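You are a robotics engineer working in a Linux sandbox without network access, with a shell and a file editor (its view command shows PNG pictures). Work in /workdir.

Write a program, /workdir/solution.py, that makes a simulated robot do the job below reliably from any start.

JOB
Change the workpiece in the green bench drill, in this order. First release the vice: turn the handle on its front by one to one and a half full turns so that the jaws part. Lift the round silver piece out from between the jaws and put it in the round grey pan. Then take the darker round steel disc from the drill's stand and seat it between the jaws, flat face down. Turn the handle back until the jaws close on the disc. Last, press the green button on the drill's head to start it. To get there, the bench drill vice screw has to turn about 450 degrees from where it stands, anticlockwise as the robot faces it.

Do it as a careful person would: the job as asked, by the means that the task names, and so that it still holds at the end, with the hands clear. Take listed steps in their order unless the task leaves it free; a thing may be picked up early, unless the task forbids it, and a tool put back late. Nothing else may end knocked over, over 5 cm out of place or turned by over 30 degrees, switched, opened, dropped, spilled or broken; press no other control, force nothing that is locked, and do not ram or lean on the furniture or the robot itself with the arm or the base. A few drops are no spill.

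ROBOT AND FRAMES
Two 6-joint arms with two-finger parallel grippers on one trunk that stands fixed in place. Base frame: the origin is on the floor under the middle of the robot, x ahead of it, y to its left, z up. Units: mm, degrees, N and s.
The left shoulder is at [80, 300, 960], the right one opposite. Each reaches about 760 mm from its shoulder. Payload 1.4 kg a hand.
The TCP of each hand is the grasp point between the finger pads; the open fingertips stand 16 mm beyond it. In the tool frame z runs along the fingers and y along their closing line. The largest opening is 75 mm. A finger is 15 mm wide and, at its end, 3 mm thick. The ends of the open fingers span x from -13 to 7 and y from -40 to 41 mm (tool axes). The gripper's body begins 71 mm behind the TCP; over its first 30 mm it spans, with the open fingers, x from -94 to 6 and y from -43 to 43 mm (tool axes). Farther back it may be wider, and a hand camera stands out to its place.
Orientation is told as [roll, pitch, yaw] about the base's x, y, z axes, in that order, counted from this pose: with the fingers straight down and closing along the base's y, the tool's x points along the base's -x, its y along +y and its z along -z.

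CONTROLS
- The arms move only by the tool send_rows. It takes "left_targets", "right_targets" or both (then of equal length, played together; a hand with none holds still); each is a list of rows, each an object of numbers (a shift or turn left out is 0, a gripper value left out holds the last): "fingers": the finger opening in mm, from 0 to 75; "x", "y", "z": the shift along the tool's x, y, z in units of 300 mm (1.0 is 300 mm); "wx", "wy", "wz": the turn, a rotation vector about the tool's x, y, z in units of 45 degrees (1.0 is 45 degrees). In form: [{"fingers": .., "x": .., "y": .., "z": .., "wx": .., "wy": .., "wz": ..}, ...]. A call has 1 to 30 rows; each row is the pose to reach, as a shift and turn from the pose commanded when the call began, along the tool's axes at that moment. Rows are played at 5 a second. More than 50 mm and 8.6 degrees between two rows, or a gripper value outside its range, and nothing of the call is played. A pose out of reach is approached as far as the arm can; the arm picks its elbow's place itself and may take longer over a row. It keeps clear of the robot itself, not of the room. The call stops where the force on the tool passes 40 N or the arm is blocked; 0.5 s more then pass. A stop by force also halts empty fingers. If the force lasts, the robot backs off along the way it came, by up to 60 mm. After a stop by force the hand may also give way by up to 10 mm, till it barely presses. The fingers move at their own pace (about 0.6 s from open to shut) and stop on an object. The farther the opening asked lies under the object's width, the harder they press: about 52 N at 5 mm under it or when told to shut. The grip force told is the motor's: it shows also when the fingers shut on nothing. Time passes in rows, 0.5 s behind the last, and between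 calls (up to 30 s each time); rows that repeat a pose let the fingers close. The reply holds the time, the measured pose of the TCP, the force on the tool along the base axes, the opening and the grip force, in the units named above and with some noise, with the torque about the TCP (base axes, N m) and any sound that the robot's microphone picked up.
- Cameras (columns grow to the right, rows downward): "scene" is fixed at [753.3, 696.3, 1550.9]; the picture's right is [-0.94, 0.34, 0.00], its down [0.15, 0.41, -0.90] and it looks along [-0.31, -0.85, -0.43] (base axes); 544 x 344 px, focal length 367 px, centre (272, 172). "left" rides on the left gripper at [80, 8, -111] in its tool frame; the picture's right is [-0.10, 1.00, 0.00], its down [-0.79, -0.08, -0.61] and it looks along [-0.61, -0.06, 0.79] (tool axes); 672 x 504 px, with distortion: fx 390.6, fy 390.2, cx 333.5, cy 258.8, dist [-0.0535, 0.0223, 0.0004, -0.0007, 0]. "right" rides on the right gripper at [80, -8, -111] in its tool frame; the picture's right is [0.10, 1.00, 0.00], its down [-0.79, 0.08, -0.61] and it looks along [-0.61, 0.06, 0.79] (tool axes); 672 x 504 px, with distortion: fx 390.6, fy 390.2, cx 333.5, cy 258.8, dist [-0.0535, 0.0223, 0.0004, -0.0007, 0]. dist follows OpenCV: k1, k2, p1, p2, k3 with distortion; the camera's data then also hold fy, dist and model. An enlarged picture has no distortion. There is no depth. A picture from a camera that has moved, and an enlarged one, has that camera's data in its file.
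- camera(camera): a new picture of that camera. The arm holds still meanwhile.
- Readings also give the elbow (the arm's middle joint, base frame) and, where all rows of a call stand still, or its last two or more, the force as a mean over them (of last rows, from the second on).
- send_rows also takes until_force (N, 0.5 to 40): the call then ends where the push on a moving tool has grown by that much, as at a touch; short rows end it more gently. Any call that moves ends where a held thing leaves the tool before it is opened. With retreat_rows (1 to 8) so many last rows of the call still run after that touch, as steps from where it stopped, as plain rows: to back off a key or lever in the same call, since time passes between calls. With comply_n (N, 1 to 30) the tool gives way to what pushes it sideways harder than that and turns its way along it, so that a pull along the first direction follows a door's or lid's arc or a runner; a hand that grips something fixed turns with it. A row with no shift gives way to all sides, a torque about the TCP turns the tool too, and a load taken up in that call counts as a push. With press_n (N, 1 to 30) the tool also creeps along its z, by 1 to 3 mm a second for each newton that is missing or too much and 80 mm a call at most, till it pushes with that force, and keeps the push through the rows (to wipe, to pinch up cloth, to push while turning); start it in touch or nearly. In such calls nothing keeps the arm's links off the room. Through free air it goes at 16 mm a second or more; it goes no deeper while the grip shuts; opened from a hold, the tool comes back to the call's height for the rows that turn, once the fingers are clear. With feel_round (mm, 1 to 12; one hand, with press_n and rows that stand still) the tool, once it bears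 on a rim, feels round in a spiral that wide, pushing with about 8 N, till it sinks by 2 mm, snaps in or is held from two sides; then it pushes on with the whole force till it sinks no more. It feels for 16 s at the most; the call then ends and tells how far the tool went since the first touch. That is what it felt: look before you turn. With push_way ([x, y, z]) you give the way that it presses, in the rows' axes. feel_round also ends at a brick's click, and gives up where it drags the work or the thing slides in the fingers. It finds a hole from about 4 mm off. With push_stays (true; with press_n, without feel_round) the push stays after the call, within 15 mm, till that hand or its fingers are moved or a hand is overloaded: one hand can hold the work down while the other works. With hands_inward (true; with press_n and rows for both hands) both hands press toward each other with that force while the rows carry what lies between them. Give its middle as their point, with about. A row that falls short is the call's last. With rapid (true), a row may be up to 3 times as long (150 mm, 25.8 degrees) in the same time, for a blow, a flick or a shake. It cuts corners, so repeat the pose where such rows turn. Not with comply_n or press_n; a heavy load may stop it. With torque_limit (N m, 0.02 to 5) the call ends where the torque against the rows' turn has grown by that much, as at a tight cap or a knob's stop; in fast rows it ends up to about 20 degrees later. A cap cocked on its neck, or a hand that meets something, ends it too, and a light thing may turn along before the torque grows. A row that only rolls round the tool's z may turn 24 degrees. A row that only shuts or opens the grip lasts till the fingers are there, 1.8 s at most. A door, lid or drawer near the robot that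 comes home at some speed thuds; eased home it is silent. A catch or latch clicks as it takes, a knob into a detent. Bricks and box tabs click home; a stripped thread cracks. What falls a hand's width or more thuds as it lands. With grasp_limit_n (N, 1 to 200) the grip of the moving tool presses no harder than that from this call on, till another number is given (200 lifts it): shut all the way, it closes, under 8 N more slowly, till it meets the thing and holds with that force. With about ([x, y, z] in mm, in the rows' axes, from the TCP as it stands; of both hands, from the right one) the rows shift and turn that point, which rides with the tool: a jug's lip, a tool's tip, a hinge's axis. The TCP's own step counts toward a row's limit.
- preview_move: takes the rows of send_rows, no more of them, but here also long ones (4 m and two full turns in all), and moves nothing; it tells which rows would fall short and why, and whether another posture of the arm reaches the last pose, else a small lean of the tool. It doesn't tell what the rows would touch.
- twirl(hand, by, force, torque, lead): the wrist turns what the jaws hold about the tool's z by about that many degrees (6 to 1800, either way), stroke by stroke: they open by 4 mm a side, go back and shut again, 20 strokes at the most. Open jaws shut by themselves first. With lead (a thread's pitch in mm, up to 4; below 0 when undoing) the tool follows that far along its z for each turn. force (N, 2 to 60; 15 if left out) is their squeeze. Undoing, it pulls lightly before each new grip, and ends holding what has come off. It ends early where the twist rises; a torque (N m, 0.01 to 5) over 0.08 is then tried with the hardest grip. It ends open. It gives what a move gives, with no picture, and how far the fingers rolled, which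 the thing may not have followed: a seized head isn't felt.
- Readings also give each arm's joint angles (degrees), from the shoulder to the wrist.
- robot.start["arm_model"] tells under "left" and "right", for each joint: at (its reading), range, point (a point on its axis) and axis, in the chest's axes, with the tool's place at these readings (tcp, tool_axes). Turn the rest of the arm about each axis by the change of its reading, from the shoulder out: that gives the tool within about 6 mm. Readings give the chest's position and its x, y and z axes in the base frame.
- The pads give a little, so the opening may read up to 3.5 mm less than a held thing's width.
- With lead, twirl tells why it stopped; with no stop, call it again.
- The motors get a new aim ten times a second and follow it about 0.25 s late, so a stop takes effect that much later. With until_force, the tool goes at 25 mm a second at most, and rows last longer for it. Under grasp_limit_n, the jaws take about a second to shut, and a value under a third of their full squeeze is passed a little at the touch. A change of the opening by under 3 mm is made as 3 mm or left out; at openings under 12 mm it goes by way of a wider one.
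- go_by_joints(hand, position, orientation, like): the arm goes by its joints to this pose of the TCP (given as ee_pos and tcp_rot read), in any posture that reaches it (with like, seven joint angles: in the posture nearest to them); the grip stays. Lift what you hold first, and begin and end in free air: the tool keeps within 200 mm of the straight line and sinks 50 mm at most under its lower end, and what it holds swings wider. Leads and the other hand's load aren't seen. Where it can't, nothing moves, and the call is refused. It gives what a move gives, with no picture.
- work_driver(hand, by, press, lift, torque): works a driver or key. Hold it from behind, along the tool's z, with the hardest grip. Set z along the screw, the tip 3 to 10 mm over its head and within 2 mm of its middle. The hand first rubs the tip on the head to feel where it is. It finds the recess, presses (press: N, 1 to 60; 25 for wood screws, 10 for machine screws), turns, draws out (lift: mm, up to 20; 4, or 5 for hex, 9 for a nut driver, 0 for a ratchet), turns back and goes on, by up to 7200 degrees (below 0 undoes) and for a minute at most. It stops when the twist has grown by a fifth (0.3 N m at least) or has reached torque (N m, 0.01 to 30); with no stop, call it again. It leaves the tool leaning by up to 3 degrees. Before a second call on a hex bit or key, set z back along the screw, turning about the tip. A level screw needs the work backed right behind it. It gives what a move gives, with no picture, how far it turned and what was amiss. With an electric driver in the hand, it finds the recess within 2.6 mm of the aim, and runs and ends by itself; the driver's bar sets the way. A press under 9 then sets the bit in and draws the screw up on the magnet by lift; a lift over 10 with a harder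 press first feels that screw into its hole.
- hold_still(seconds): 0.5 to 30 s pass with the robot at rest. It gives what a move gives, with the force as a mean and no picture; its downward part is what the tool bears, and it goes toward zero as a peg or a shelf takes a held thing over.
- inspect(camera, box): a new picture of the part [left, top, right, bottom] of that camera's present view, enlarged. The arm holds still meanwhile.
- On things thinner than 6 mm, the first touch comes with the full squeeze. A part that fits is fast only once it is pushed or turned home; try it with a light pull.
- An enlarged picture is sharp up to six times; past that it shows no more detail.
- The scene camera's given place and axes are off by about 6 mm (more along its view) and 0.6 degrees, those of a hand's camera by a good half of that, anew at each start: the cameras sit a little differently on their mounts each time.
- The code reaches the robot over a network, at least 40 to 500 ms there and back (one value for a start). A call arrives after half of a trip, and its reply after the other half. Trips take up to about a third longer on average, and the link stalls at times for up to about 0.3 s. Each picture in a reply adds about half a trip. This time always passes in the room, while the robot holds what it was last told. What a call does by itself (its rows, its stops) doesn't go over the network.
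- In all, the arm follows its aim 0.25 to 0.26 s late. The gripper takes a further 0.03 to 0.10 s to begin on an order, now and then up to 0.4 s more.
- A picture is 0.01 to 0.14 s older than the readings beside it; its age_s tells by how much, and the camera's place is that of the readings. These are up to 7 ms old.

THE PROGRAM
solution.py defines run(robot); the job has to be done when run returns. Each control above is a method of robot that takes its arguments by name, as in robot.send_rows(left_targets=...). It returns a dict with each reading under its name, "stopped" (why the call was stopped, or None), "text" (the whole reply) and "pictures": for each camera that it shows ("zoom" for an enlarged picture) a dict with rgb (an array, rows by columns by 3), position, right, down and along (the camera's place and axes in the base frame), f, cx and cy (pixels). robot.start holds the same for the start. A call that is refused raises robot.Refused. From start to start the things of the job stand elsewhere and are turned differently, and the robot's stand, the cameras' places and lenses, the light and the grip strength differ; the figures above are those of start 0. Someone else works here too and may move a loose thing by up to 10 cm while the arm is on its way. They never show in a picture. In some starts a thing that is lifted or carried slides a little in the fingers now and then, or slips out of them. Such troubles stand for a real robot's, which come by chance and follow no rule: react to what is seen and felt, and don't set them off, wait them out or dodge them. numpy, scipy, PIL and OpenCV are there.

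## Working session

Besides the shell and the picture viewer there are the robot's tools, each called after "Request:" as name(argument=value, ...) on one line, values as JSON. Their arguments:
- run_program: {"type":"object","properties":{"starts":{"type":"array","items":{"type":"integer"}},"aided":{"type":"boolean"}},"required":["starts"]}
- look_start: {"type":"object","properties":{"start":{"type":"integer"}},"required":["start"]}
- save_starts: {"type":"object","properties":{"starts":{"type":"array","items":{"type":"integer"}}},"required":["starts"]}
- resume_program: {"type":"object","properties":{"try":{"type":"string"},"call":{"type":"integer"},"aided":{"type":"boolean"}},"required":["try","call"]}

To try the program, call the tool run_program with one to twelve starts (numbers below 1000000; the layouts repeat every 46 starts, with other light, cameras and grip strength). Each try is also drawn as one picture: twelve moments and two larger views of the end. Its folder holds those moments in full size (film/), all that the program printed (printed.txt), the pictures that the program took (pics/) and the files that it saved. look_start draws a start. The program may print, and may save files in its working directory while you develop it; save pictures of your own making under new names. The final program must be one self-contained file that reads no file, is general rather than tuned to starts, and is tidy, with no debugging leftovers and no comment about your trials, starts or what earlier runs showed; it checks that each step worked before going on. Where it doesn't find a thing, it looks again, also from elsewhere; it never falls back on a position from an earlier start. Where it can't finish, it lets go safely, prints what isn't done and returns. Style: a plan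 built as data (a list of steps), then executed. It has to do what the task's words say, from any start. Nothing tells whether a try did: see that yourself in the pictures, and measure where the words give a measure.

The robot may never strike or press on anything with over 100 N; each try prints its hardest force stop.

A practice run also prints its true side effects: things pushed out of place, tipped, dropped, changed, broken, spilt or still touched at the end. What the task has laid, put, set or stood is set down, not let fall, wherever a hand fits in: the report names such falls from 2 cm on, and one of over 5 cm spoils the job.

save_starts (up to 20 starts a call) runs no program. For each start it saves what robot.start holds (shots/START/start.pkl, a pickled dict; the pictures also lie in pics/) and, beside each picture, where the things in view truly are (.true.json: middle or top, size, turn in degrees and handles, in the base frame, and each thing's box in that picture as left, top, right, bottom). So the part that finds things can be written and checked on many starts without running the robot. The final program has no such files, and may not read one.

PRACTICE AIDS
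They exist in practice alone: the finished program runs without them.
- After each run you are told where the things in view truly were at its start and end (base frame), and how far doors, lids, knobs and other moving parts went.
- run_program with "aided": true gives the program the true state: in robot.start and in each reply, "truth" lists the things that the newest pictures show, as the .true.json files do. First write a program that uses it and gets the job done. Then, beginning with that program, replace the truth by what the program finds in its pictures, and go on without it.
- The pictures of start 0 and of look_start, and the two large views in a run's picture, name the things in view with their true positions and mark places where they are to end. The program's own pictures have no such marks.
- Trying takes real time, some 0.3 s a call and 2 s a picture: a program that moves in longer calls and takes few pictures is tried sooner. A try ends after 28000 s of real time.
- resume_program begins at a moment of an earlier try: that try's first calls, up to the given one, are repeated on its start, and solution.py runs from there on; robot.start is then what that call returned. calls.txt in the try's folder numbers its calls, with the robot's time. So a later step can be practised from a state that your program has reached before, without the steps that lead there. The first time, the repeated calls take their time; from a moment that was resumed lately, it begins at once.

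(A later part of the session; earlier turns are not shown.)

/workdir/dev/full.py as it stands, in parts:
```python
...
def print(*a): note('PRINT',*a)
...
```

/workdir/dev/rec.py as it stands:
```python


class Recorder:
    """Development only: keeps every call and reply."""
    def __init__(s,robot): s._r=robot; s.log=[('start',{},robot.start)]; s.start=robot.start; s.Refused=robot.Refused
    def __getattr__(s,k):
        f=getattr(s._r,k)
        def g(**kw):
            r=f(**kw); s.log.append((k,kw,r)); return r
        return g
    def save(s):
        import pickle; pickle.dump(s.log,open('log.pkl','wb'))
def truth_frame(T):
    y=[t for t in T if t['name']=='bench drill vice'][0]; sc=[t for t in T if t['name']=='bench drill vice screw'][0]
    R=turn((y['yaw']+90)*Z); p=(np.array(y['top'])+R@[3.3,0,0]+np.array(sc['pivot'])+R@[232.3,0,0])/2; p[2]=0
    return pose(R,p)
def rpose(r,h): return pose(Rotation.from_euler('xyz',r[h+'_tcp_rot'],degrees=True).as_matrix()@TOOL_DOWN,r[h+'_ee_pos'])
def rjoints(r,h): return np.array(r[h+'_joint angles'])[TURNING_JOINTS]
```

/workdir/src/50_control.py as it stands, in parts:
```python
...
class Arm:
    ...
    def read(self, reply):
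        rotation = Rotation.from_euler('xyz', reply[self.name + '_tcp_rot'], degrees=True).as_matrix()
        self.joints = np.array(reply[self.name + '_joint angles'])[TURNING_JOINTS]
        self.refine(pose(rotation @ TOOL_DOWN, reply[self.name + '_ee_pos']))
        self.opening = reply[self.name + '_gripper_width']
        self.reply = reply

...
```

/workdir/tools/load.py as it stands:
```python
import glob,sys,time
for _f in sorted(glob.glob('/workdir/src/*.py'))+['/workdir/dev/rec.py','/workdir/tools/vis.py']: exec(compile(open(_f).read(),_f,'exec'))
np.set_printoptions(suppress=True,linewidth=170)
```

```bash
cd /workdir && grep -v "follow\|settle\|crank" runs/016_start0/trace.txt | cut -c1-210 | awk -F'[][]' '$2>=78' | head -90
```

```text
[79] fingers 58.0 -> 57.7 tool [-124.7   -3.9  957.6] F [-0.4 -1.2  2.9]
[80] choose right [28.5 17.8 77.6 40.5 94.9  8.3]
[82] look#15 right sup 0.44 521 nudge [-0.5 -0.8 -0.5  0.3 -0.1  0.1] tool [-226.6  -76.9 1048.1]
[82] search silver piece [(0.78, [-122.3, 1.3, 928.0]), (0.77, [-121.9, 1.3, 928.0])] true (array([-120.8,    1. ,  928. ]), 0)
[82] choose right [22.7 24.5 80.2 61.  89.4  5. ]
[84] look#16 right sup 0.45 186 nudge [-0.3 -1.1  0.4  0.1 -0.   0. ] tool [-266.1 -161.1  953.8]
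[84] search pan [(0.6, [-210.6, -126.4, 770.0]), (0.6, [-210.7, -126.4, 770.0])] true (array([-210.7, -126.4,  770. ]), 0)
[84] choose right ndarray tuple
[86] look#17 right sup 0.39 477 nudge [ 0.   2.9 -0.2  0.   0.2  0. ] tool [-164.2  -24.9 1014.7]
[86] search silver piece [(0.8, [-122.1, 1.4, 928.0]), (0.8, [-122.1, 1.3, 928.0])] true (array([-120.8,    1. ,  928. ]), 0)
[88] choose right [28.6 17.9 77.2 41.1 94.8  8.5]
[90] look#18 right sup 0.45 511 nudge [-0.2 -0.7  0.   0.   0.1  0.1] tool [-226.4  -76.  1051. ]
[90] search silver piece [(0.79, [-122.1, 0.8, 928.0]), (0.79, [-122.1, 1.0, 928.0])] true (array([-120.8,    1. ,  928. ]), 0)
[90] choose right [22.7 23.8 81.2 60.9 89.2  5. ]
[92] look#19 right sup 0.47 180 nudge [-0.5 -1.1  0.3  0.2 -0.1  0. ] tool [-269.9 -163.5  953. ]
[92] search pan [(0.6, [-210.6, -126.5, 770.0]), (0.6, [-210.7, -126.5, 770.0])] true (array([-210.7, -126.4,  770. ]), 0)
[92] choose right ndarray tuple
[94] look#20 right sup 0.43 530 nudge [ 0.8  1.9  0.6 -0.1  0.1 -0.1] tool [-156.   -31.9 1015.1]
[94] search silver piece [(0.8, [-122.4, 0.9, 928.0]), (0.8, [-122.4, 0.8, 928.0])] true (array([-120.8,    1. ,  928. ]), 0)
[96] look#21 right sup 0.39 575 nudge [-0.6  0.1 -1.1 -0.  -0.2 -0. ] tool [-127.1   -2.6  970.1]
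[101] fingers 0.0 -> 38.9 tool [-126.8   -2.8  960.1] F [-6.2 -5.1  0.8]
[106] look#22 right sup 0.45 551 nudge [-0.   0.7  0.1 -0.  -0.  -0. ] tool [-157.1  -34.6 1014.2]
[106] in hand 0.47 71 [ 0.4 -0.1 -0.5 -0.2  0.3  0.2]
[106] choose right [-210.6 -126.5  774. ] tuple
[108] look#23 right sup 0.42 289 nudge [-0.4 -1.4  0.1  0.2 -0.  -0.1] tool [-261.6 -141.5  864.5]
[108] in hand 0.4 68 [ 0.3  0.1 -0.7  0.   1.  -0. ]
[108] search pan [(0.35, [-210.1, -124.7, 770.0]), (0.35, [-210.1, -124.7, 770.0])] true (array([-210.7, -126.4,  770. ]), 0)
[110] look#24 right sup 0.42 357 nudge [ 0.4 -0.8 -0.1 -0.3  0.   0. ] tool [-211.9 -121.9  854.5]
[110] in hand 0.38 70 [ 0.2 -0.  -0.2 -0.1 -0.3  0.1]
[115] fingers 58.0 -> 57.7 tool [-211.8 -124.9  801.4] F [-0.2  0.   2.9]
[116] choose right [25.9 26.5 79.  61.8 95.2 27.6]
[118] look#25 right sup 0.44 145 nudge [ 0.1  0.3 -0.2  0.  -0.   0.1] tool [-277.  -141.3  947.4]
[118] search silver piece [(0.82, [-205.6, -122.8, 774.0]), (0.06, [-210.7, -120.1, 774.0])] true (array([-204.4, -123.1,  774. ]), 0)
[118] PRINT done: put the silver piece in the pan
[118] choose right [43.7 27.5 80.5 59.2 94.7 25.6]
[120] look#26 right sup 0.34 124 nudge [ 0.3  0.3  0.7 -0.3  0.3 -0.1] tool [-378.6  -65.4  933.6]
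[120] search steel disc [(0.79, [-324.6, -28.2, 770.0]), (0.14, [-326.5, -23.2, 770.0])] true (array([-323.1,  -27.9,  770. ]), 0)
[120] choose right ndarray tuple
[122] look#27 right sup 0.38 250 nudge [-0.1 -0.9 -0.7  0.2  0.1 -0. ] tool [-357.2  -63.7  848.4]
[122] search steel disc [(0.0, [-315.9, -21.3, 770.0]), (-0.0, [-333.9, -19.1, 770.0])] true (array([-263.9,  -29.8,  770. ]), 0)
[122] PRINT setback: the steel disc is no longer where it was
[123] choose right [ 41.5   6.  116.9  27.9  89.4   3.5]
[125] look#28 right sup 0.35 203 nudge [-0.7 -0.1  0.2 -0.1 -0.3  0.1] tool [-383.8 -112.3  912.4]
[125] search steel disc [(-0.0, [-318.8, -39.5, 770.0]), (-0.0, [-322.1, -27.9, 770.0])] true (array([-227.5,  -30.4,  770. ]), 0)
[125] choose right [ 55.1  -2.  114.4  43.1 105.4  33.9]
[127] look#29 right sup 0.42 192 nudge [ 0.2  0.2  0.  -0.1  0.1  0. ] tool [-449.1 -123.7  955.9]
[127] search steel disc [(0.15, [-229.5, -30.7, 770.0]), (0.03, [9.2, 242.3, 770.0])] true (array([-227.5,  -30.4,  770. ]), 0)
[129] search steel disc [(0.55, [-225.5, -29.7, 770.0]), (0.11, [-102.5, -288.8, 770.0])] true (array([-227.5,  -30.4,  770. ]), 0)
[129] choose right [34.  28.7 94.2 28.5 95.6 14.7]
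[131] look#30 right sup 0.31 209 nudge [ 1.2 -0.9  0.6 -0.1  0.  -0. ] tool [-279.1  -67.3  879.6]
[131] search steel disc [(0.28, [-228.3, -30.2, 770.0]), (0.27, [-228.4, -30.0, 770.0])] true (array([-227.5,  -30.4,  770. ]), 0)
[131] choose right [ 49.4  10.2 109.   34.7 102.8  28.4]
[133] look#31 right sup 0.38 233 nudge [-0.   0.5  0.  -0.1 -0.1  0. ] tool [-402.7  -84.4  923. ]
[133] search steel disc [(0.24, [69.6, 257.8, 770.0]), (0.18, [-228.9, -30.6, 770.0])] true (array([-227.5,  -30.4,  770. ]), 0)
[133] choose right [ 47.   43.8  59.5  49.9 101.8  26.3]
[135] look#32 right sup 0.36 267 nudge [-2.   1.6  0.9  0.  -0.4 -0.1] tool [-337.7   46.5  924.5]
[135] search steel disc [(0.13, [-229.9, -30.4, 770.0]), (0.0, [-64.5, 92.1, 829.0])] true (array([-227.5,  -30.4,  770. ]), 0)
[135] choose right [ 25.8   5.7 104.1  55.9  90.4   8.2]
[137] look#33 right sup 0.42 124 nudge [ 0.8 -0.8 -0.6  0.2  0.2 -0. ] tool [-338.8 -207.7  953.7]
[137] search steel disc [(0.39, [-229.0, -30.5, 770.0]), (0.17, [-389.0, 93.6, 770.0])] true (array([-227.5,  -30.4,  770. ]), 0)
[137] choose right [34.4 28.2 94.8 28.5 96.  15. ]
[139] look#34 right sup 0.32 213 nudge [ 1.5 -0.5  0.9 -0.2  0.2  0. ] tool [-280.6  -64.8  879.5]
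[139] search steel disc [(0.28, [-228.5, -30.1, 770.0]), (0.28, [-228.3, -30.1, 770.0])] true (array([-227.5,  -30.4,  770. ]), 0)
[139] choose right [22.8 16.7 85.4 33.6 90.7  4.4]
[141] look#35 right sup 0.46 624 nudge [-1.5  0.4 -0.7  0.2 -0.2 -0. ] tool [-200.7 -105.6 1018.8]
[141] search steel disc [(0.17, [-75.4, 33.3, 928.0]), (0.1, [-171.8, 21.4, 928.0])] true (array([-227.5,  -30.4,  770. ]), 0)
[141] choose left [13.6 63.3 22.9 62.3 85.7 -7. ]
[144] look#36 left sup 0.38 367 nudge [ 1.2  6.7  2.  -0.4  0.  -0. ] tool [-181.9  184.6  917.5]
[144] search steel disc [(0.01, [105.8, 170.5, 770.0]), (0.0, [-160.7, 172.5, 770.0])] true (array([-227.5,  -30.4,  770. ]), 0)
[144] choose right [  2.8  46.6  45.1  74.8  84.4 -14.2]
[147] look#37 right sup 0.37 284 nudge [ 1.6  0.3  0.8 -0.2  0.4 -0. ] tool [-119.3 -250.2  956. ]
[147] search steel disc [(0.61, [-227.6, -30.7, 770.0]), (0.36, [-147.1, 39.3, 928.0])] true (array([-227.5,  -30.4,  770. ]), 0)
[147] choose right [34.5 28.5 94.4 28.6 95.7 14.8]
[149] look#38 right sup 0.31 216 nudge [-0.  -0.2  0.  -0.1 -0.2  0.1] tool [-281.7  -65.9  879.2]
[149] search steel disc [(0.27, [-228.4, -30.4, 770.0]), (-0.0, [-238.8, -40.7, 770.0])] true (array([-227.5,  -30.4,  770. ]), 0)
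[149] choose right [33.1 21.2 90.4 39.6 95.2 13.8]
[151] look#39 right sup 0.42 358 nudge [-1.5  0.1 -0.3  0.  -0.2  0.1] tool [-285.2  -81.8  941.9]
[151] search steel disc [(0.19, [-383.5, 97.4, 770.0]), (0.18, [-373.7, 101.2, 770.0])] true (array([-227.5,  -30.4,  770. ]), 0)
[151] PRINT setback: the steel disc is nowhere to be seen
[154] search steel disc [(0.56, [-225.5, -29.3, 770.0]), (0.28, [-7.9, 1.1, 910.0])] true (array([-227.5,  -30.4,  770. ]), 0)
[154] choose right [34.1 28.8 93.9 28.7 95.8 14.8]
[156] look#40 right sup 0.32 237 nudge [ 0.7 -0.5  0.5 -0.   0.2  0. ] tool [-277.6  -63.5  881.6]
[156] search steel disc [(0.28, [-228.7, -30.3, 770.0]), (-0.06, [-219.8, -39.3, 770.0])] true (array([-227.5,  -30.4,  770. ]), 0)
[156] choose right [ 49.3  10.3 108.8  34.7 102.9  28.3]
[158] look#41 right sup 0.38 238 nudge [ 0.   0.2 -0.3  0.   0.   0. ] tool [-402.3  -84.   924. ]
[158] search steel disc [(0.23, [69.3, 258.1, 770.0]), (0.19, [-229.3, -30.7, 770.0])] true (array([-227.5,  -30.4,  770. ]), 0)
[158] choose right [ 46.9  43.9  59.2  50.2 101.8  26.2]
[160] look#42 right sup 0.33 275 nudge [-1.5  0.6  0.9 -0.  -0.3 -0.1] tool [-336.4   44.4  922.4]
[160] search steel disc [(0.18, [44.9, 253.8, 770.0]), (0.13, [-230.0, -30.4, 770.0])] true (array([-227.5,  -30.4,  770. ]), 0)
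[160] choose right [  9.6  26.6  77.   77.   73.5 -87.8]
```

```bash
cd /workdir && grep -v "follow\|settle\|crank" runs/016_start19/trace.txt | cut -c1-200 | tail -n 45 | head -24; grep -v "follow\|settle\|crank" runs/016_start8/trace.txt | cut -c1-200 | tail -n 28
```

```text
[196] search silver piece [(0.26, [-5.0, 0.7, 910.0]), (0.12, [-2.5, -9.0, 910.0])] true (array([ -2.2,  -0.5, 910. ]), 0)
[196] choose left [  6.2  45.2  73.9  16.2  80.  -12.8]
[198] look#61 left sup 0.3 187 nudge [ 0.5 -0.8  0.1 -0.1 -0.  -0. ] tool [-214.2  183.5  878.9]
[198] search silver piece [(-0.0, [-138.1, 114.8, 770.0]), (-0.0, [-158.4, 38.5, 770.0])] true (array([ -2.2,  -0.5, 910. ]), 0)
[198] choose right [ 6.2 32.3 77.6 42.4 83.2 -9.6]
[201] look#62 right sup 0.34 392 nudge [ 0.2 -0.9  1.3  0.2 -0.  -0. ] tool [-152.  -276.2  929.6]
[201] search silver piece [(-0.03, [-212.6, 111.5, 770.0]), (-0.11, [-190.9, 131.3, 770.0])] true (array([ -2.2,  -0.5, 910. ]), 0)
[201] choose right [34.8 39.3 61.8 51.1 97.2 15.4]
[203] look#63 right sup 0.36 319 nudge [-1.  -0.2 -1.  -0.1 -0.1 -0. ] tool [-283.6  -82.7  944.3]
[203] search silver piece [(0.2, [-388.4, 84.8, 770.0]), (0.15, [-377.3, 88.2, 770.0])] true (array([ -2.2,  -0.5, 910. ]), 0)
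[203] PRINT setback: the silver piece is nowhere to be seen
[206] search silver piece [(0.74, [-1.9, 1.5, 910.0]), (0.18, [89.2, -218.5, 770.0])] true (array([ -2.2,  -0.5, 910. ]), 0)
[206] choose right [21.5 56.1 38.4 26.8 91.5  3.3]
[208] look#64 right sup 0.32 620 nudge [ 0.8  0.9  0.1 -0.1  0.   0. ] tool [-82.  -61.6 992.5]
[208] search silver piece [] true (array([ -2.2,  -0.5, 910. ]), 0)
[208] choose right [ 30.9  24.7  88.5  41.4  75.9 -23.3]
[210] look#65 right sup 0.38 151 nudge [-0.2  0.1 -0.1 -0.  -0.   0. ] tool [-320.6 -138.2  925.7]
[210] search silver piece [(0.12, [-330.6, 87.0, 770.0]), (0.09, [-255.5, 75.9, 770.0])] true (array([ -2.2,  -0.5, 910. ]), 0)
[210] choose left [  2.5  25.1  89.7  40.   71.7 -36.7]
[213] look#66 left sup 0.33 156 nudge [-1.  -0.   0.3 -0.  -0.3 -0. ] tool [-353.5  174.3  923.2]
[213] search silver piece [(0.28, [-164.5, -133.3, 770.0]), (0.23, [-149.3, -127.9, 770.0])] true (array([ -2.2,  -0.5, 910. ]), 0)
[213] choose right [22.  34.9 81.1 35.3 91.1  4.2]
[216] look#67 right sup 0.34 428 nudge [ 0.2 -0.5  0.3  0.2  0.1  0.1] tool [-214.9 -166.3  897.1]
[216] search silver piece [(0.0, [-154.0, -141.5, 770.0]), (0.0, [-162.6, -146.9, 770.0])] true (array([ -2.2,  -0.5, 910. ]), 0)
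[161] search steel disc [(0.43, [-121.7, 0.3, 928.0]), (0.34, [-119.7, -4.8, 928.0])] true (array([-121.3,   -1.7,  928. ]), 0)
[161] choose left ndarray tuple
[163] look#38 left sup 0.39 380 nudge [-0.2  0.2 -1.8  0.1 -0.  -0. ] tool [-103.7   68.   968.8]
[163] search steel disc [] true (array([-121.3,   -1.7,  928. ]), 0)
[163] PRINT setback: the steel disc is no longer where it was
[164] choose left [30.3 16.1 80.5 34.6 87.7 -3. ]
[166] look#39 left sup 0.39 592 nudge [ 1.   0.8  1.1 -0.3  0.  -0.2] tool [-196.2  111.5 1036.9]
[166] search steel disc [(0.4, [-122.3, 0.0, 928.0]), (0.35, [-120.5, -5.3, 928.0])] true (array([-121.3,   -1.7,  928. ]), 0)
[166] choose left ndarray tuple
[168] look#40 left sup 0.4 381 nudge [-0.2 -0.9  0.1 -0.   0.2  0. ] tool [-122.7   74.8  962.6]
[168] search steel disc [] true (array([-121.3,   -1.7,  928. ]), 0)
[168] PRINT setback: the steel disc is no longer where it was
[169] choose right [ 20.1  18.2  78.3  41.4  72.8 -17. ]
[172] look#41 right sup 0.41 510 nudge [-1.6 -0.3  0.  -0.1 -0.  -0. ] tool [-251.8  -34.7 1037.8]
[172] search steel disc [(0.6, [-122.7, -1.4, 928.0]), (0.58, [-123.3, -2.2, 928.0])] true (array([-121.3,   -1.7,  928. ]), 0)
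[172] choose left ndarray tuple
[175] look#42 left sup 0.36 389 nudge [-1.  -0.4  1.  -0.  -0.2 -0.1] tool [-121.2   73.1  961.8]
[175] search steel disc [] true (array([-121.3,   -1.7,  928. ]), 0)
[175] PRINT setback: the steel disc is no longer where it was
[176] choose left [ 41.   21.4  72.6  39.8 108.9  19.5]
[178] look#43 left sup 0.43 518 nudge [ 2.3  0.  -0.6 -0.2  0.1 -0.1] tool [-230.1   75.1 1037.8]
[178] search steel disc [(0.53, [-122.4, -0.4, 928.0]), (0.53, [-122.8, -0.2, 928.0])] true (array([-121.3,   -1.7,  928. ]), 0)
[178] choose left ndarray tuple
[180] look#44 left sup 0.4 380 nudge [-0.4 -0.7 -0.3  0.1  0.2  0. ] tool [-122.6   73.6  962.7]
[180] search steel disc [] true (array([-121.3,   -1.7,  928. ]), 0)
[180] PRINT setback: the steel disc is no longer where it was
[180] PRINT not done: seat the steel disc between the jaws; close the jaws on the disc; start the drill; draw the hands back
[180] real time 843.72 cpu 151.56
```

```bash
cd /workdir && python tools/looks.py 016_start0 29 30 31 37 -t && cp v/a.png v/b.png && python tools/looks.py 016_start8 38 39 40 41 -t; grep -v "follow\|settle\|crank" runs/016_start19/trace.txt | cut -c1-200 | grep -n "PRINT" | head; grep -v "follow\|settle\|crank" runs/016_start19/trace.txt | cut -c1-200 | awk '/release the vice/{f=1} f' | head -24
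```

```text
9:[9] PRINT done: find the drill and the things around it
26:[57] PRINT done: release the vice
58:[82] PRINT setback: the silver piece is nowhere to be seen
87:[107] PRINT setback: the silver piece is nowhere to be seen
116:[130] PRINT setback: the silver piece is nowhere to be seen
145:[155] PRINT setback: the silver piece is nowhere to be seen
177:[182] PRINT setback: the silver piece is nowhere to be seen
203:[203] PRINT setback: the silver piece is nowhere to be seen
235:[230] PRINT setback: the silver piece is nowhere to be seen
236:[230] PRINT not done: put the silver piece in the pan; seat the steel disc between the jaws; close the jaws on the disc; start the drill; draw the hands back
[57] PRINT done: release the vice
[57] choose right [21.1 38.4 68.4 14.8 90.8  2.8]
[60] look#9 right sup 0.35 604 nudge [ 3.1  0.3  2.4 -0.2 -0.3  0.1] tool [-120.2  -96.4  995.8]
[60] search silver piece [] true (array([ -2.2,  -0.5, 910. ]), 0)
[60] choose right [21.7 22.1 91.1  8.2 91.5  3.3]
[62] look#10 right sup 0.38 616 nudge [ 0.1  0.5 -0.6  0.1 -0.1 -0. ] tool [-171.7 -135.7 1006. ]
[62] search silver piece [(0.0, [-154.7, 161.9, 770.0]), (0.0, [-172.4, 167.0, 770.0])] true (array([ -2.2,  -0.5, 910. ]), 0)
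[64] search silver piece [(0.75, [-2.0, 1.5, 910.0]), (0.17, [89.5, -218.4, 770.0])] true (array([ -2.2,  -0.5, 910. ]), 0)
[64] choose right [21.4 55.8 38.8 26.8 91.4  3.3]
[66] look#11 right sup 0.31 618 nudge [ 0.6  0.5  0.4 -0.1  0.1  0.1] tool [-80.5 -59.8 988.7]
[66] search silver piece [] true (array([ -2.2,  -0.5, 910. ]), 0)
[66] choose right [39.6 21.  94.  36.2 89.7  2.3]
[68] look#12 right sup 0.34 246 nudge [ 0.7 -0.3 -0.6  0.1 -0.   0.1] tool [-364.9 -117.8  926.4]
[68] search silver piece [(0.22, [-355.3, 85.5, 770.0]), (0.22, [-390.2, 71.8, 770.0])] true (array([ -2.2,  -0.5, 910. ]), 0)
[68] choose left [ 11.4  19.1  98.5  32.1  85.8 -10.5]
[71] look#13 left sup 0.33 174 nudge [-1.  -0.1  0.9 -0.  -0.6 -0. ] tool [-362.3  123.4  920.6]
[71] search silver piece [(0.28, [-145.9, -124.7, 770.0]), (0.23, [-115.3, -246.1, 770.0])] true (array([ -2.2,  -0.5, 910. ]), 0)
[71] choose left [44.4 18.6 98.7 31.9 91.8  0.4]
[73] look#14 left sup 0.32 236 nudge [ 0.5 -0.5 -0.1  0.1  0.2 -0. ] tool [-393.7 -111.3  921.8]
[73] search silver piece [(0.24, [-120.6, -277.4, 770.0]), (0.21, [-73.7, -258.0, 770.0])] true (array([ -2.2,  -0.5, 910. ]), 0)
[73] choose left [28.7 35.8 57.6 41.4 96.   3.1]
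[75] look#15 left sup 0.36 482 nudge [ 2.   0.4  0.1 -0.1  0.2 -0.1] tool [-235.1   -9.1 1019.1]
[75] search silver piece [(0.16, [-6.9, 0.1, 910.0]), (0.12, [-88.8, -23.0, 928.0])] true (array([ -2.2,  -0.5, 910. ]), 0)
[75] choose left [  6.3  45.2  74.   16.   80.4 -12.7]
```

View /workdir/v/b.png

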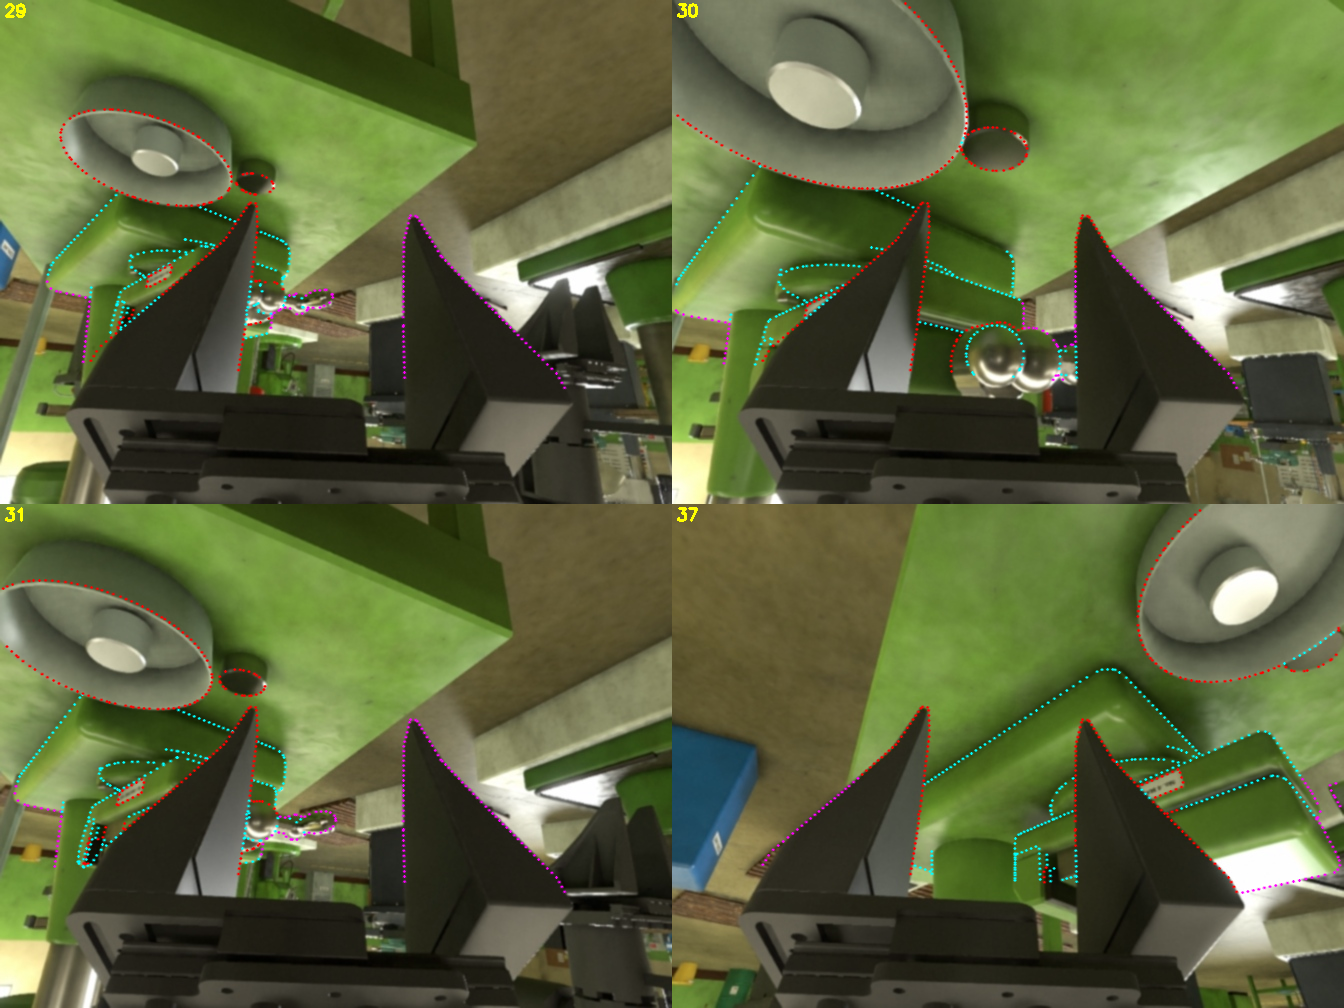

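View /workdir/v/a.png

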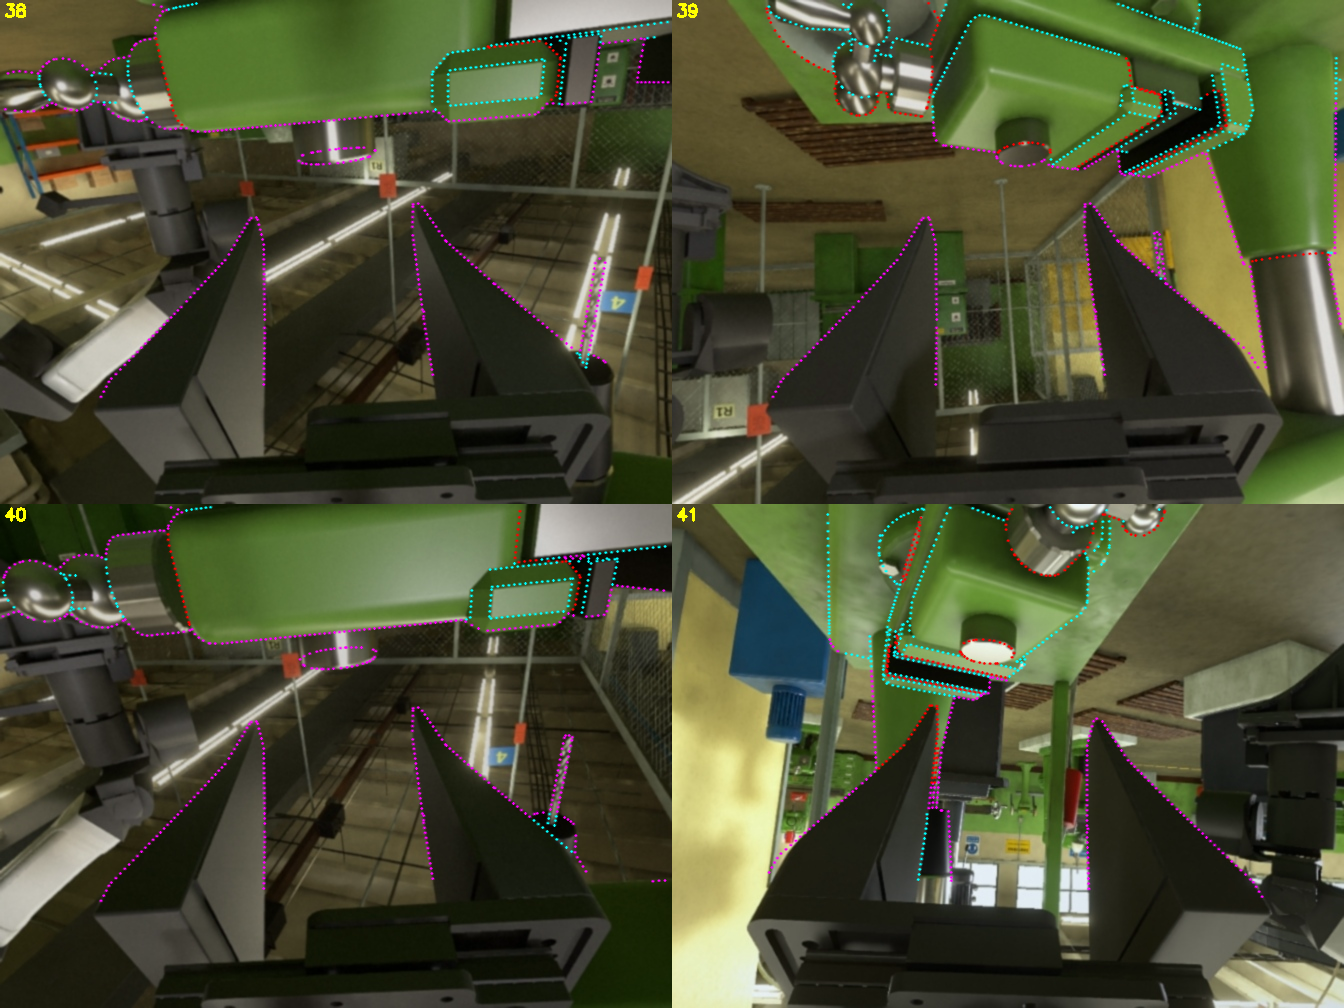

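```bash
cd /workdir && cut -c1-220 runs/016_start0/trace.txt | awk -F'[][]' '$2>=84 && $2<=97' ; python - <<'E'
exec(open('/workdir/tools/load.py').read())
import pickle
s=pickle.load(open('/workdir/shots/0/start.pkl','rb'))
print(s['arm_model']['right']['range'])
for m in pickle.load(open('/workdir/runs/016_start0/moves.pkl','rb')):
    if 84<=m['n']<=97: print(m['n'],m['q'].round(1))
E
cat dev/t_feat.py; cat dev/t_search.py dev/fake.py
```

```text
[84] look#16 right sup 0.45 186 nudge [-0.3 -1.1  0.4  0.1 -0.   0. ] tool [-266.1 -161.1  953.8]
[84] search pan [(0.6, [-210.6, -126.4, 770.0]), (0.6, [-210.7, -126.4, 770.0])] true (array([-210.7, -126.4,  770. ]), 0)
[84] choose right ndarray tuple
[85]   follow 6 miss [ 0.7 -0.5  2.4] dq [-0.1 -0.5  0.6 -0.5 -0.1  0.1] F [-2.1 -3.5 -0.6]
[86] look#17 right sup 0.39 477 nudge [ 0.   2.9 -0.2  0.   0.2  0. ] tool [-164.2  -24.9 1014.7]
[86] search silver piece [(0.8, [-122.1, 1.4, 928.0]), (0.8, [-122.1, 1.3, 928.0])] true (array([-120.8,    1. ,  928. ]), 0)
[86] settle True [ 1.1 -1.3 -0.6]
[86] PRINT setback: the right arm cannot follow its way
[87] PRINT setback: the right arm cannot follow its way
[88] choose right [28.6 17.9 77.2 41.1 94.8  8.5]
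[89]   follow 3 miss [0.6 0.7 3.6] dq [-0.1  0.2 -1.   0.6 -0.2  0.1] F [4.8 3.3 3.7]
[90] look#18 right sup 0.45 511 nudge [-0.2 -0.7  0.   0.   0.1  0.1] tool [-226.4  -76.  1051. ]
[90] search silver piece [(0.79, [-122.1, 0.8, 928.0]), (0.79, [-122.1, 1.0, 928.0])] true (array([-120.8,    1. ,  928. ]), 0)
[90] choose right [22.7 23.8 81.2 60.9 89.2  5. ]
[91]   follow 5 miss [-2.   0.2 -0.4] dq [ 0.1 -0.1  0.2  0.1 -0.2  0.1] F [1.3 3.7 2.5]
[92] look#19 right sup 0.47 180 nudge [-0.5 -1.1  0.3  0.2 -0.1  0. ] tool [-269.9 -163.5  953. ]
[92] search pan [(0.6, [-210.6, -126.5, 770.0]), (0.6, [-210.7, -126.5, 770.0])] true (array([-210.7, -126.4,  770. ]), 0)
[92] choose right ndarray tuple
[93]   follow 6 miss [0.7 3.7 2.2] dq [ 0.2  0.7 -1.6  0.4  0.2  0.3] F [1.9 0.8 1.5]
[94] look#20 right sup 0.43 530 nudge [ 0.8  1.9  0.6 -0.1  0.1 -0.1] tool [-156.   -31.9 1015.1]
[94] search silver piece [(0.8, [-122.4, 0.9, 928.0]), (0.8, [-122.4, 0.8, 928.0])] true (array([-120.8,    1. ,  928. ]), 0)
[94] settle True [ 1.6  2.5 -0.1]
[95]   follow 7 miss [-2.9 -2.8  0.4] dq [-0.1 -2.1  3.7 -1.3 -0.3 -0. ] F [-7.1 -7.7 -2.2]
[96] look#21 right sup 0.39 575 nudge [-0.6  0.1 -1.1 -0.  -0.2 -0. ] tool [-127.1   -2.6  970.1]
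[97]   follow 1 miss [1.7 1.6 0.3] dq [-0.   0.8 -1.3  0.2 -0.1 -0.2] F [-1.6 -2.   0.2]
[97] settle True [1.1 1.3 0.2]
[[-148.0, 173.0], [-88.0, 118.0], [0.0, 0.0], [2.0, 175.0], [-88.0, 88.0], [2.0, 178.0], [-118.0, 118.0]]
85 [ 28.5  43.5  43.8  52.7 101.1  16.6]
89 [28.5 18.1 76.2 41.7 94.6  8.6]
91 [22.8 23.7 81.4 60.9 89.1  5.1]
93 [24.9 42.2 46.1 50.3 88.6  2.5]
95 [24.8 57.8 27.9 53.6 88.3  2.2]
97 [24.7 58.9 26.1 53.5 88.4  2. ]
exec(open('/workdir/tools/looks.py').read().split("if __name__")[0])
rows=[]
for run in sys.argv[2:]:
    for i,l in enumerate(load_looks(run)):
        b=l['bench']; sg=l['sight']
        if l['held']: sg.blockers=sg.blockers+[Solid(l['held'][0],'shiny',l['held'][1]).moved(l['mount'])]
        for name in TOPS:
            if l['truth'].get(name) is None or (l['held'] and l['held'][0]==name): continue
            b.places={k:np.r_[v[0][:2],round(v[0][2])] for k,v in l['truth'].items() if v is not None and not(l['held'] and l['held'][0]==k)}
            t=b.places.pop(name); others=b.solids()
            for m,p in b.search(sg,name):
                S=sg.scene([TOPS[name].moved(shift(p))]+others); o=Outline(l['view'],S,lambda s:s is S[0],3); full=Outline(l['view'],S[:1],lambda s:True,3)
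                if len(o.owner)<4: continue
                c=o.contrast.copy(); off,st=o.matches(l['view'],4); g=(st*np.exp(-.5*(off/1.5)**2)).max(1)
                o.contrast=0*c; off,st=o.matches(l['view'],4); e=(st*np.exp(-.5*(off/1.5)**2)).max(1)/.6
                f=l['view'].edge_field(1.0); fl=sample(f,o.pixels[None])[0]; a,d=o.normals.T; al=fl[:,0]*(a*a-d*d)+fl[:,1]*2*a*d
                top=lathe(TOPS[name].points[:,2].max()*Z,Z,[(0,s*TOPS[name].points[:,0].max()) for s in(.25,.55,.8)],16)
                col,share=sg.colours(TOPS[name].moved(shift(p)),others,p+top)
                cc=carry(l['to_camera'],p+top); fi=sample(f,l['view'].project(cc)[None])[0]
                el=np.degrees(np.arcsin(unit(inverse(l['to_camera'])[:3,3]-p-top.mean(0))[2]))
                rows.append(dict(run=run,i=i,name=name,err=np.linalg.norm(p-t),m=m,g=g.mean(),e=e.mean(),al=al.mean(),n=len(e),vis=len(e)/max(1,len(full.owner)),green=greenness(col).mean(),share=share,el=el,rough=np.linalg.norm(fi[:,:2],axis=1).mean(),p=p,d=p-t,ee=e,aa=al,normals=o.normals))
pickle.dump(rows,open(sys.argv[1],'wb'))
exec(open('tools/load.py').read())
def true_place(s,name,D):
    t=[t for t in things(s) if t['name']==name and 'centre' in t][0]; p=carry(inverse(D),t['centre']); p[2]=t['foot_top_z'][0]; return p
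cache={}
try: cache=pickle.load(open('v/drills.pkl','rb'))
except: pass
for s in [int(a) for a in sys.argv[1:]]:
    st=pickle.load(open(f'shots/{s}/start.pkl','rb')); v=View(st['pictures']['scene']); t=time.time()
    rob=TRUNK+sum([arm_solids(Kinematics(st,h).chain(rjoints(st,h)),75,(80,0,-111)) for h in('left','right')],[])
    if s not in cache:
        f,D=find_drill(v,rob)[0]; cache[s]=(f.values,D); pickle.dump(cache,open('v/drills.pkl','wb'))
    val,D=cache[s]; C=nudge(val)@inverse(v.pose)
    sight=Sight(v,C@D,moved(rob,C)); others=DRILL+SURROUNDINGS+SLIDING_JAW+moved(CRANK,crank_pose(20)); t=time.time()
    g=carry(STAND_POSE,grid(np.arange(-396,0,4),np.arange(-232,236,4),[STAND_TOP])); g=g[(g[:,0]<-125)|(abs(g[:,1])>135)]
    a=sight.search(PAN,others,g); p=true_place(s,'drip pan',drill(s))
    b=sight.search(PIECES['steel disc'],others+([PAN.moved(shift(a[0][1]))] if a else []),g[np.linalg.norm(g-a[0][1],axis=1)>80] if a else g); q=true_place(s,'steel billet',drill(s))
    f=lambda a,p:[(round(m,2),round(np.linalg.norm(x-p))) for m,x in a[:3]]
    print(s,'pan',p[:2].round(),f(a,p),'disc',q[:2].round(),f(b,q),round(time.time()-t,1))
# planning only: a robot that moves perfectly and a Worker that knows the truth
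exec(open('/workdir/tools/load.py').read())
np.set_printoptions(precision=0)
class FakeRobot:
    class Refused(Exception): pass
    def __init__(s,n): s.start=pickle.load(open(f'/workdir/shots/{n}/start.pkl','rb'))
def true_place(s,name,D):
    t=[t for t in things(s) if t['name']==name and 'centre' in t][0]; p=carry(inverse(D),t['centre']); p[2]=t['foot_top_z'][0]; return p
def fake(n):
    r=FakeRobot(n); w=Worker(r); D=drill(n)
    w.arms=[Arm(r,h,w.random) for h in('left','right')]
    for a in w.arms: a.start_from(D); a.calibrated=True
    b=w.bench; b.crank=b.crank_at_start=19.4
    b.places={k:true_place(n,v,D) for k,v in{'silver piece':'aluminium billet','steel disc':'steel billet','pan':'drip pan'}.items()}
    return w
```

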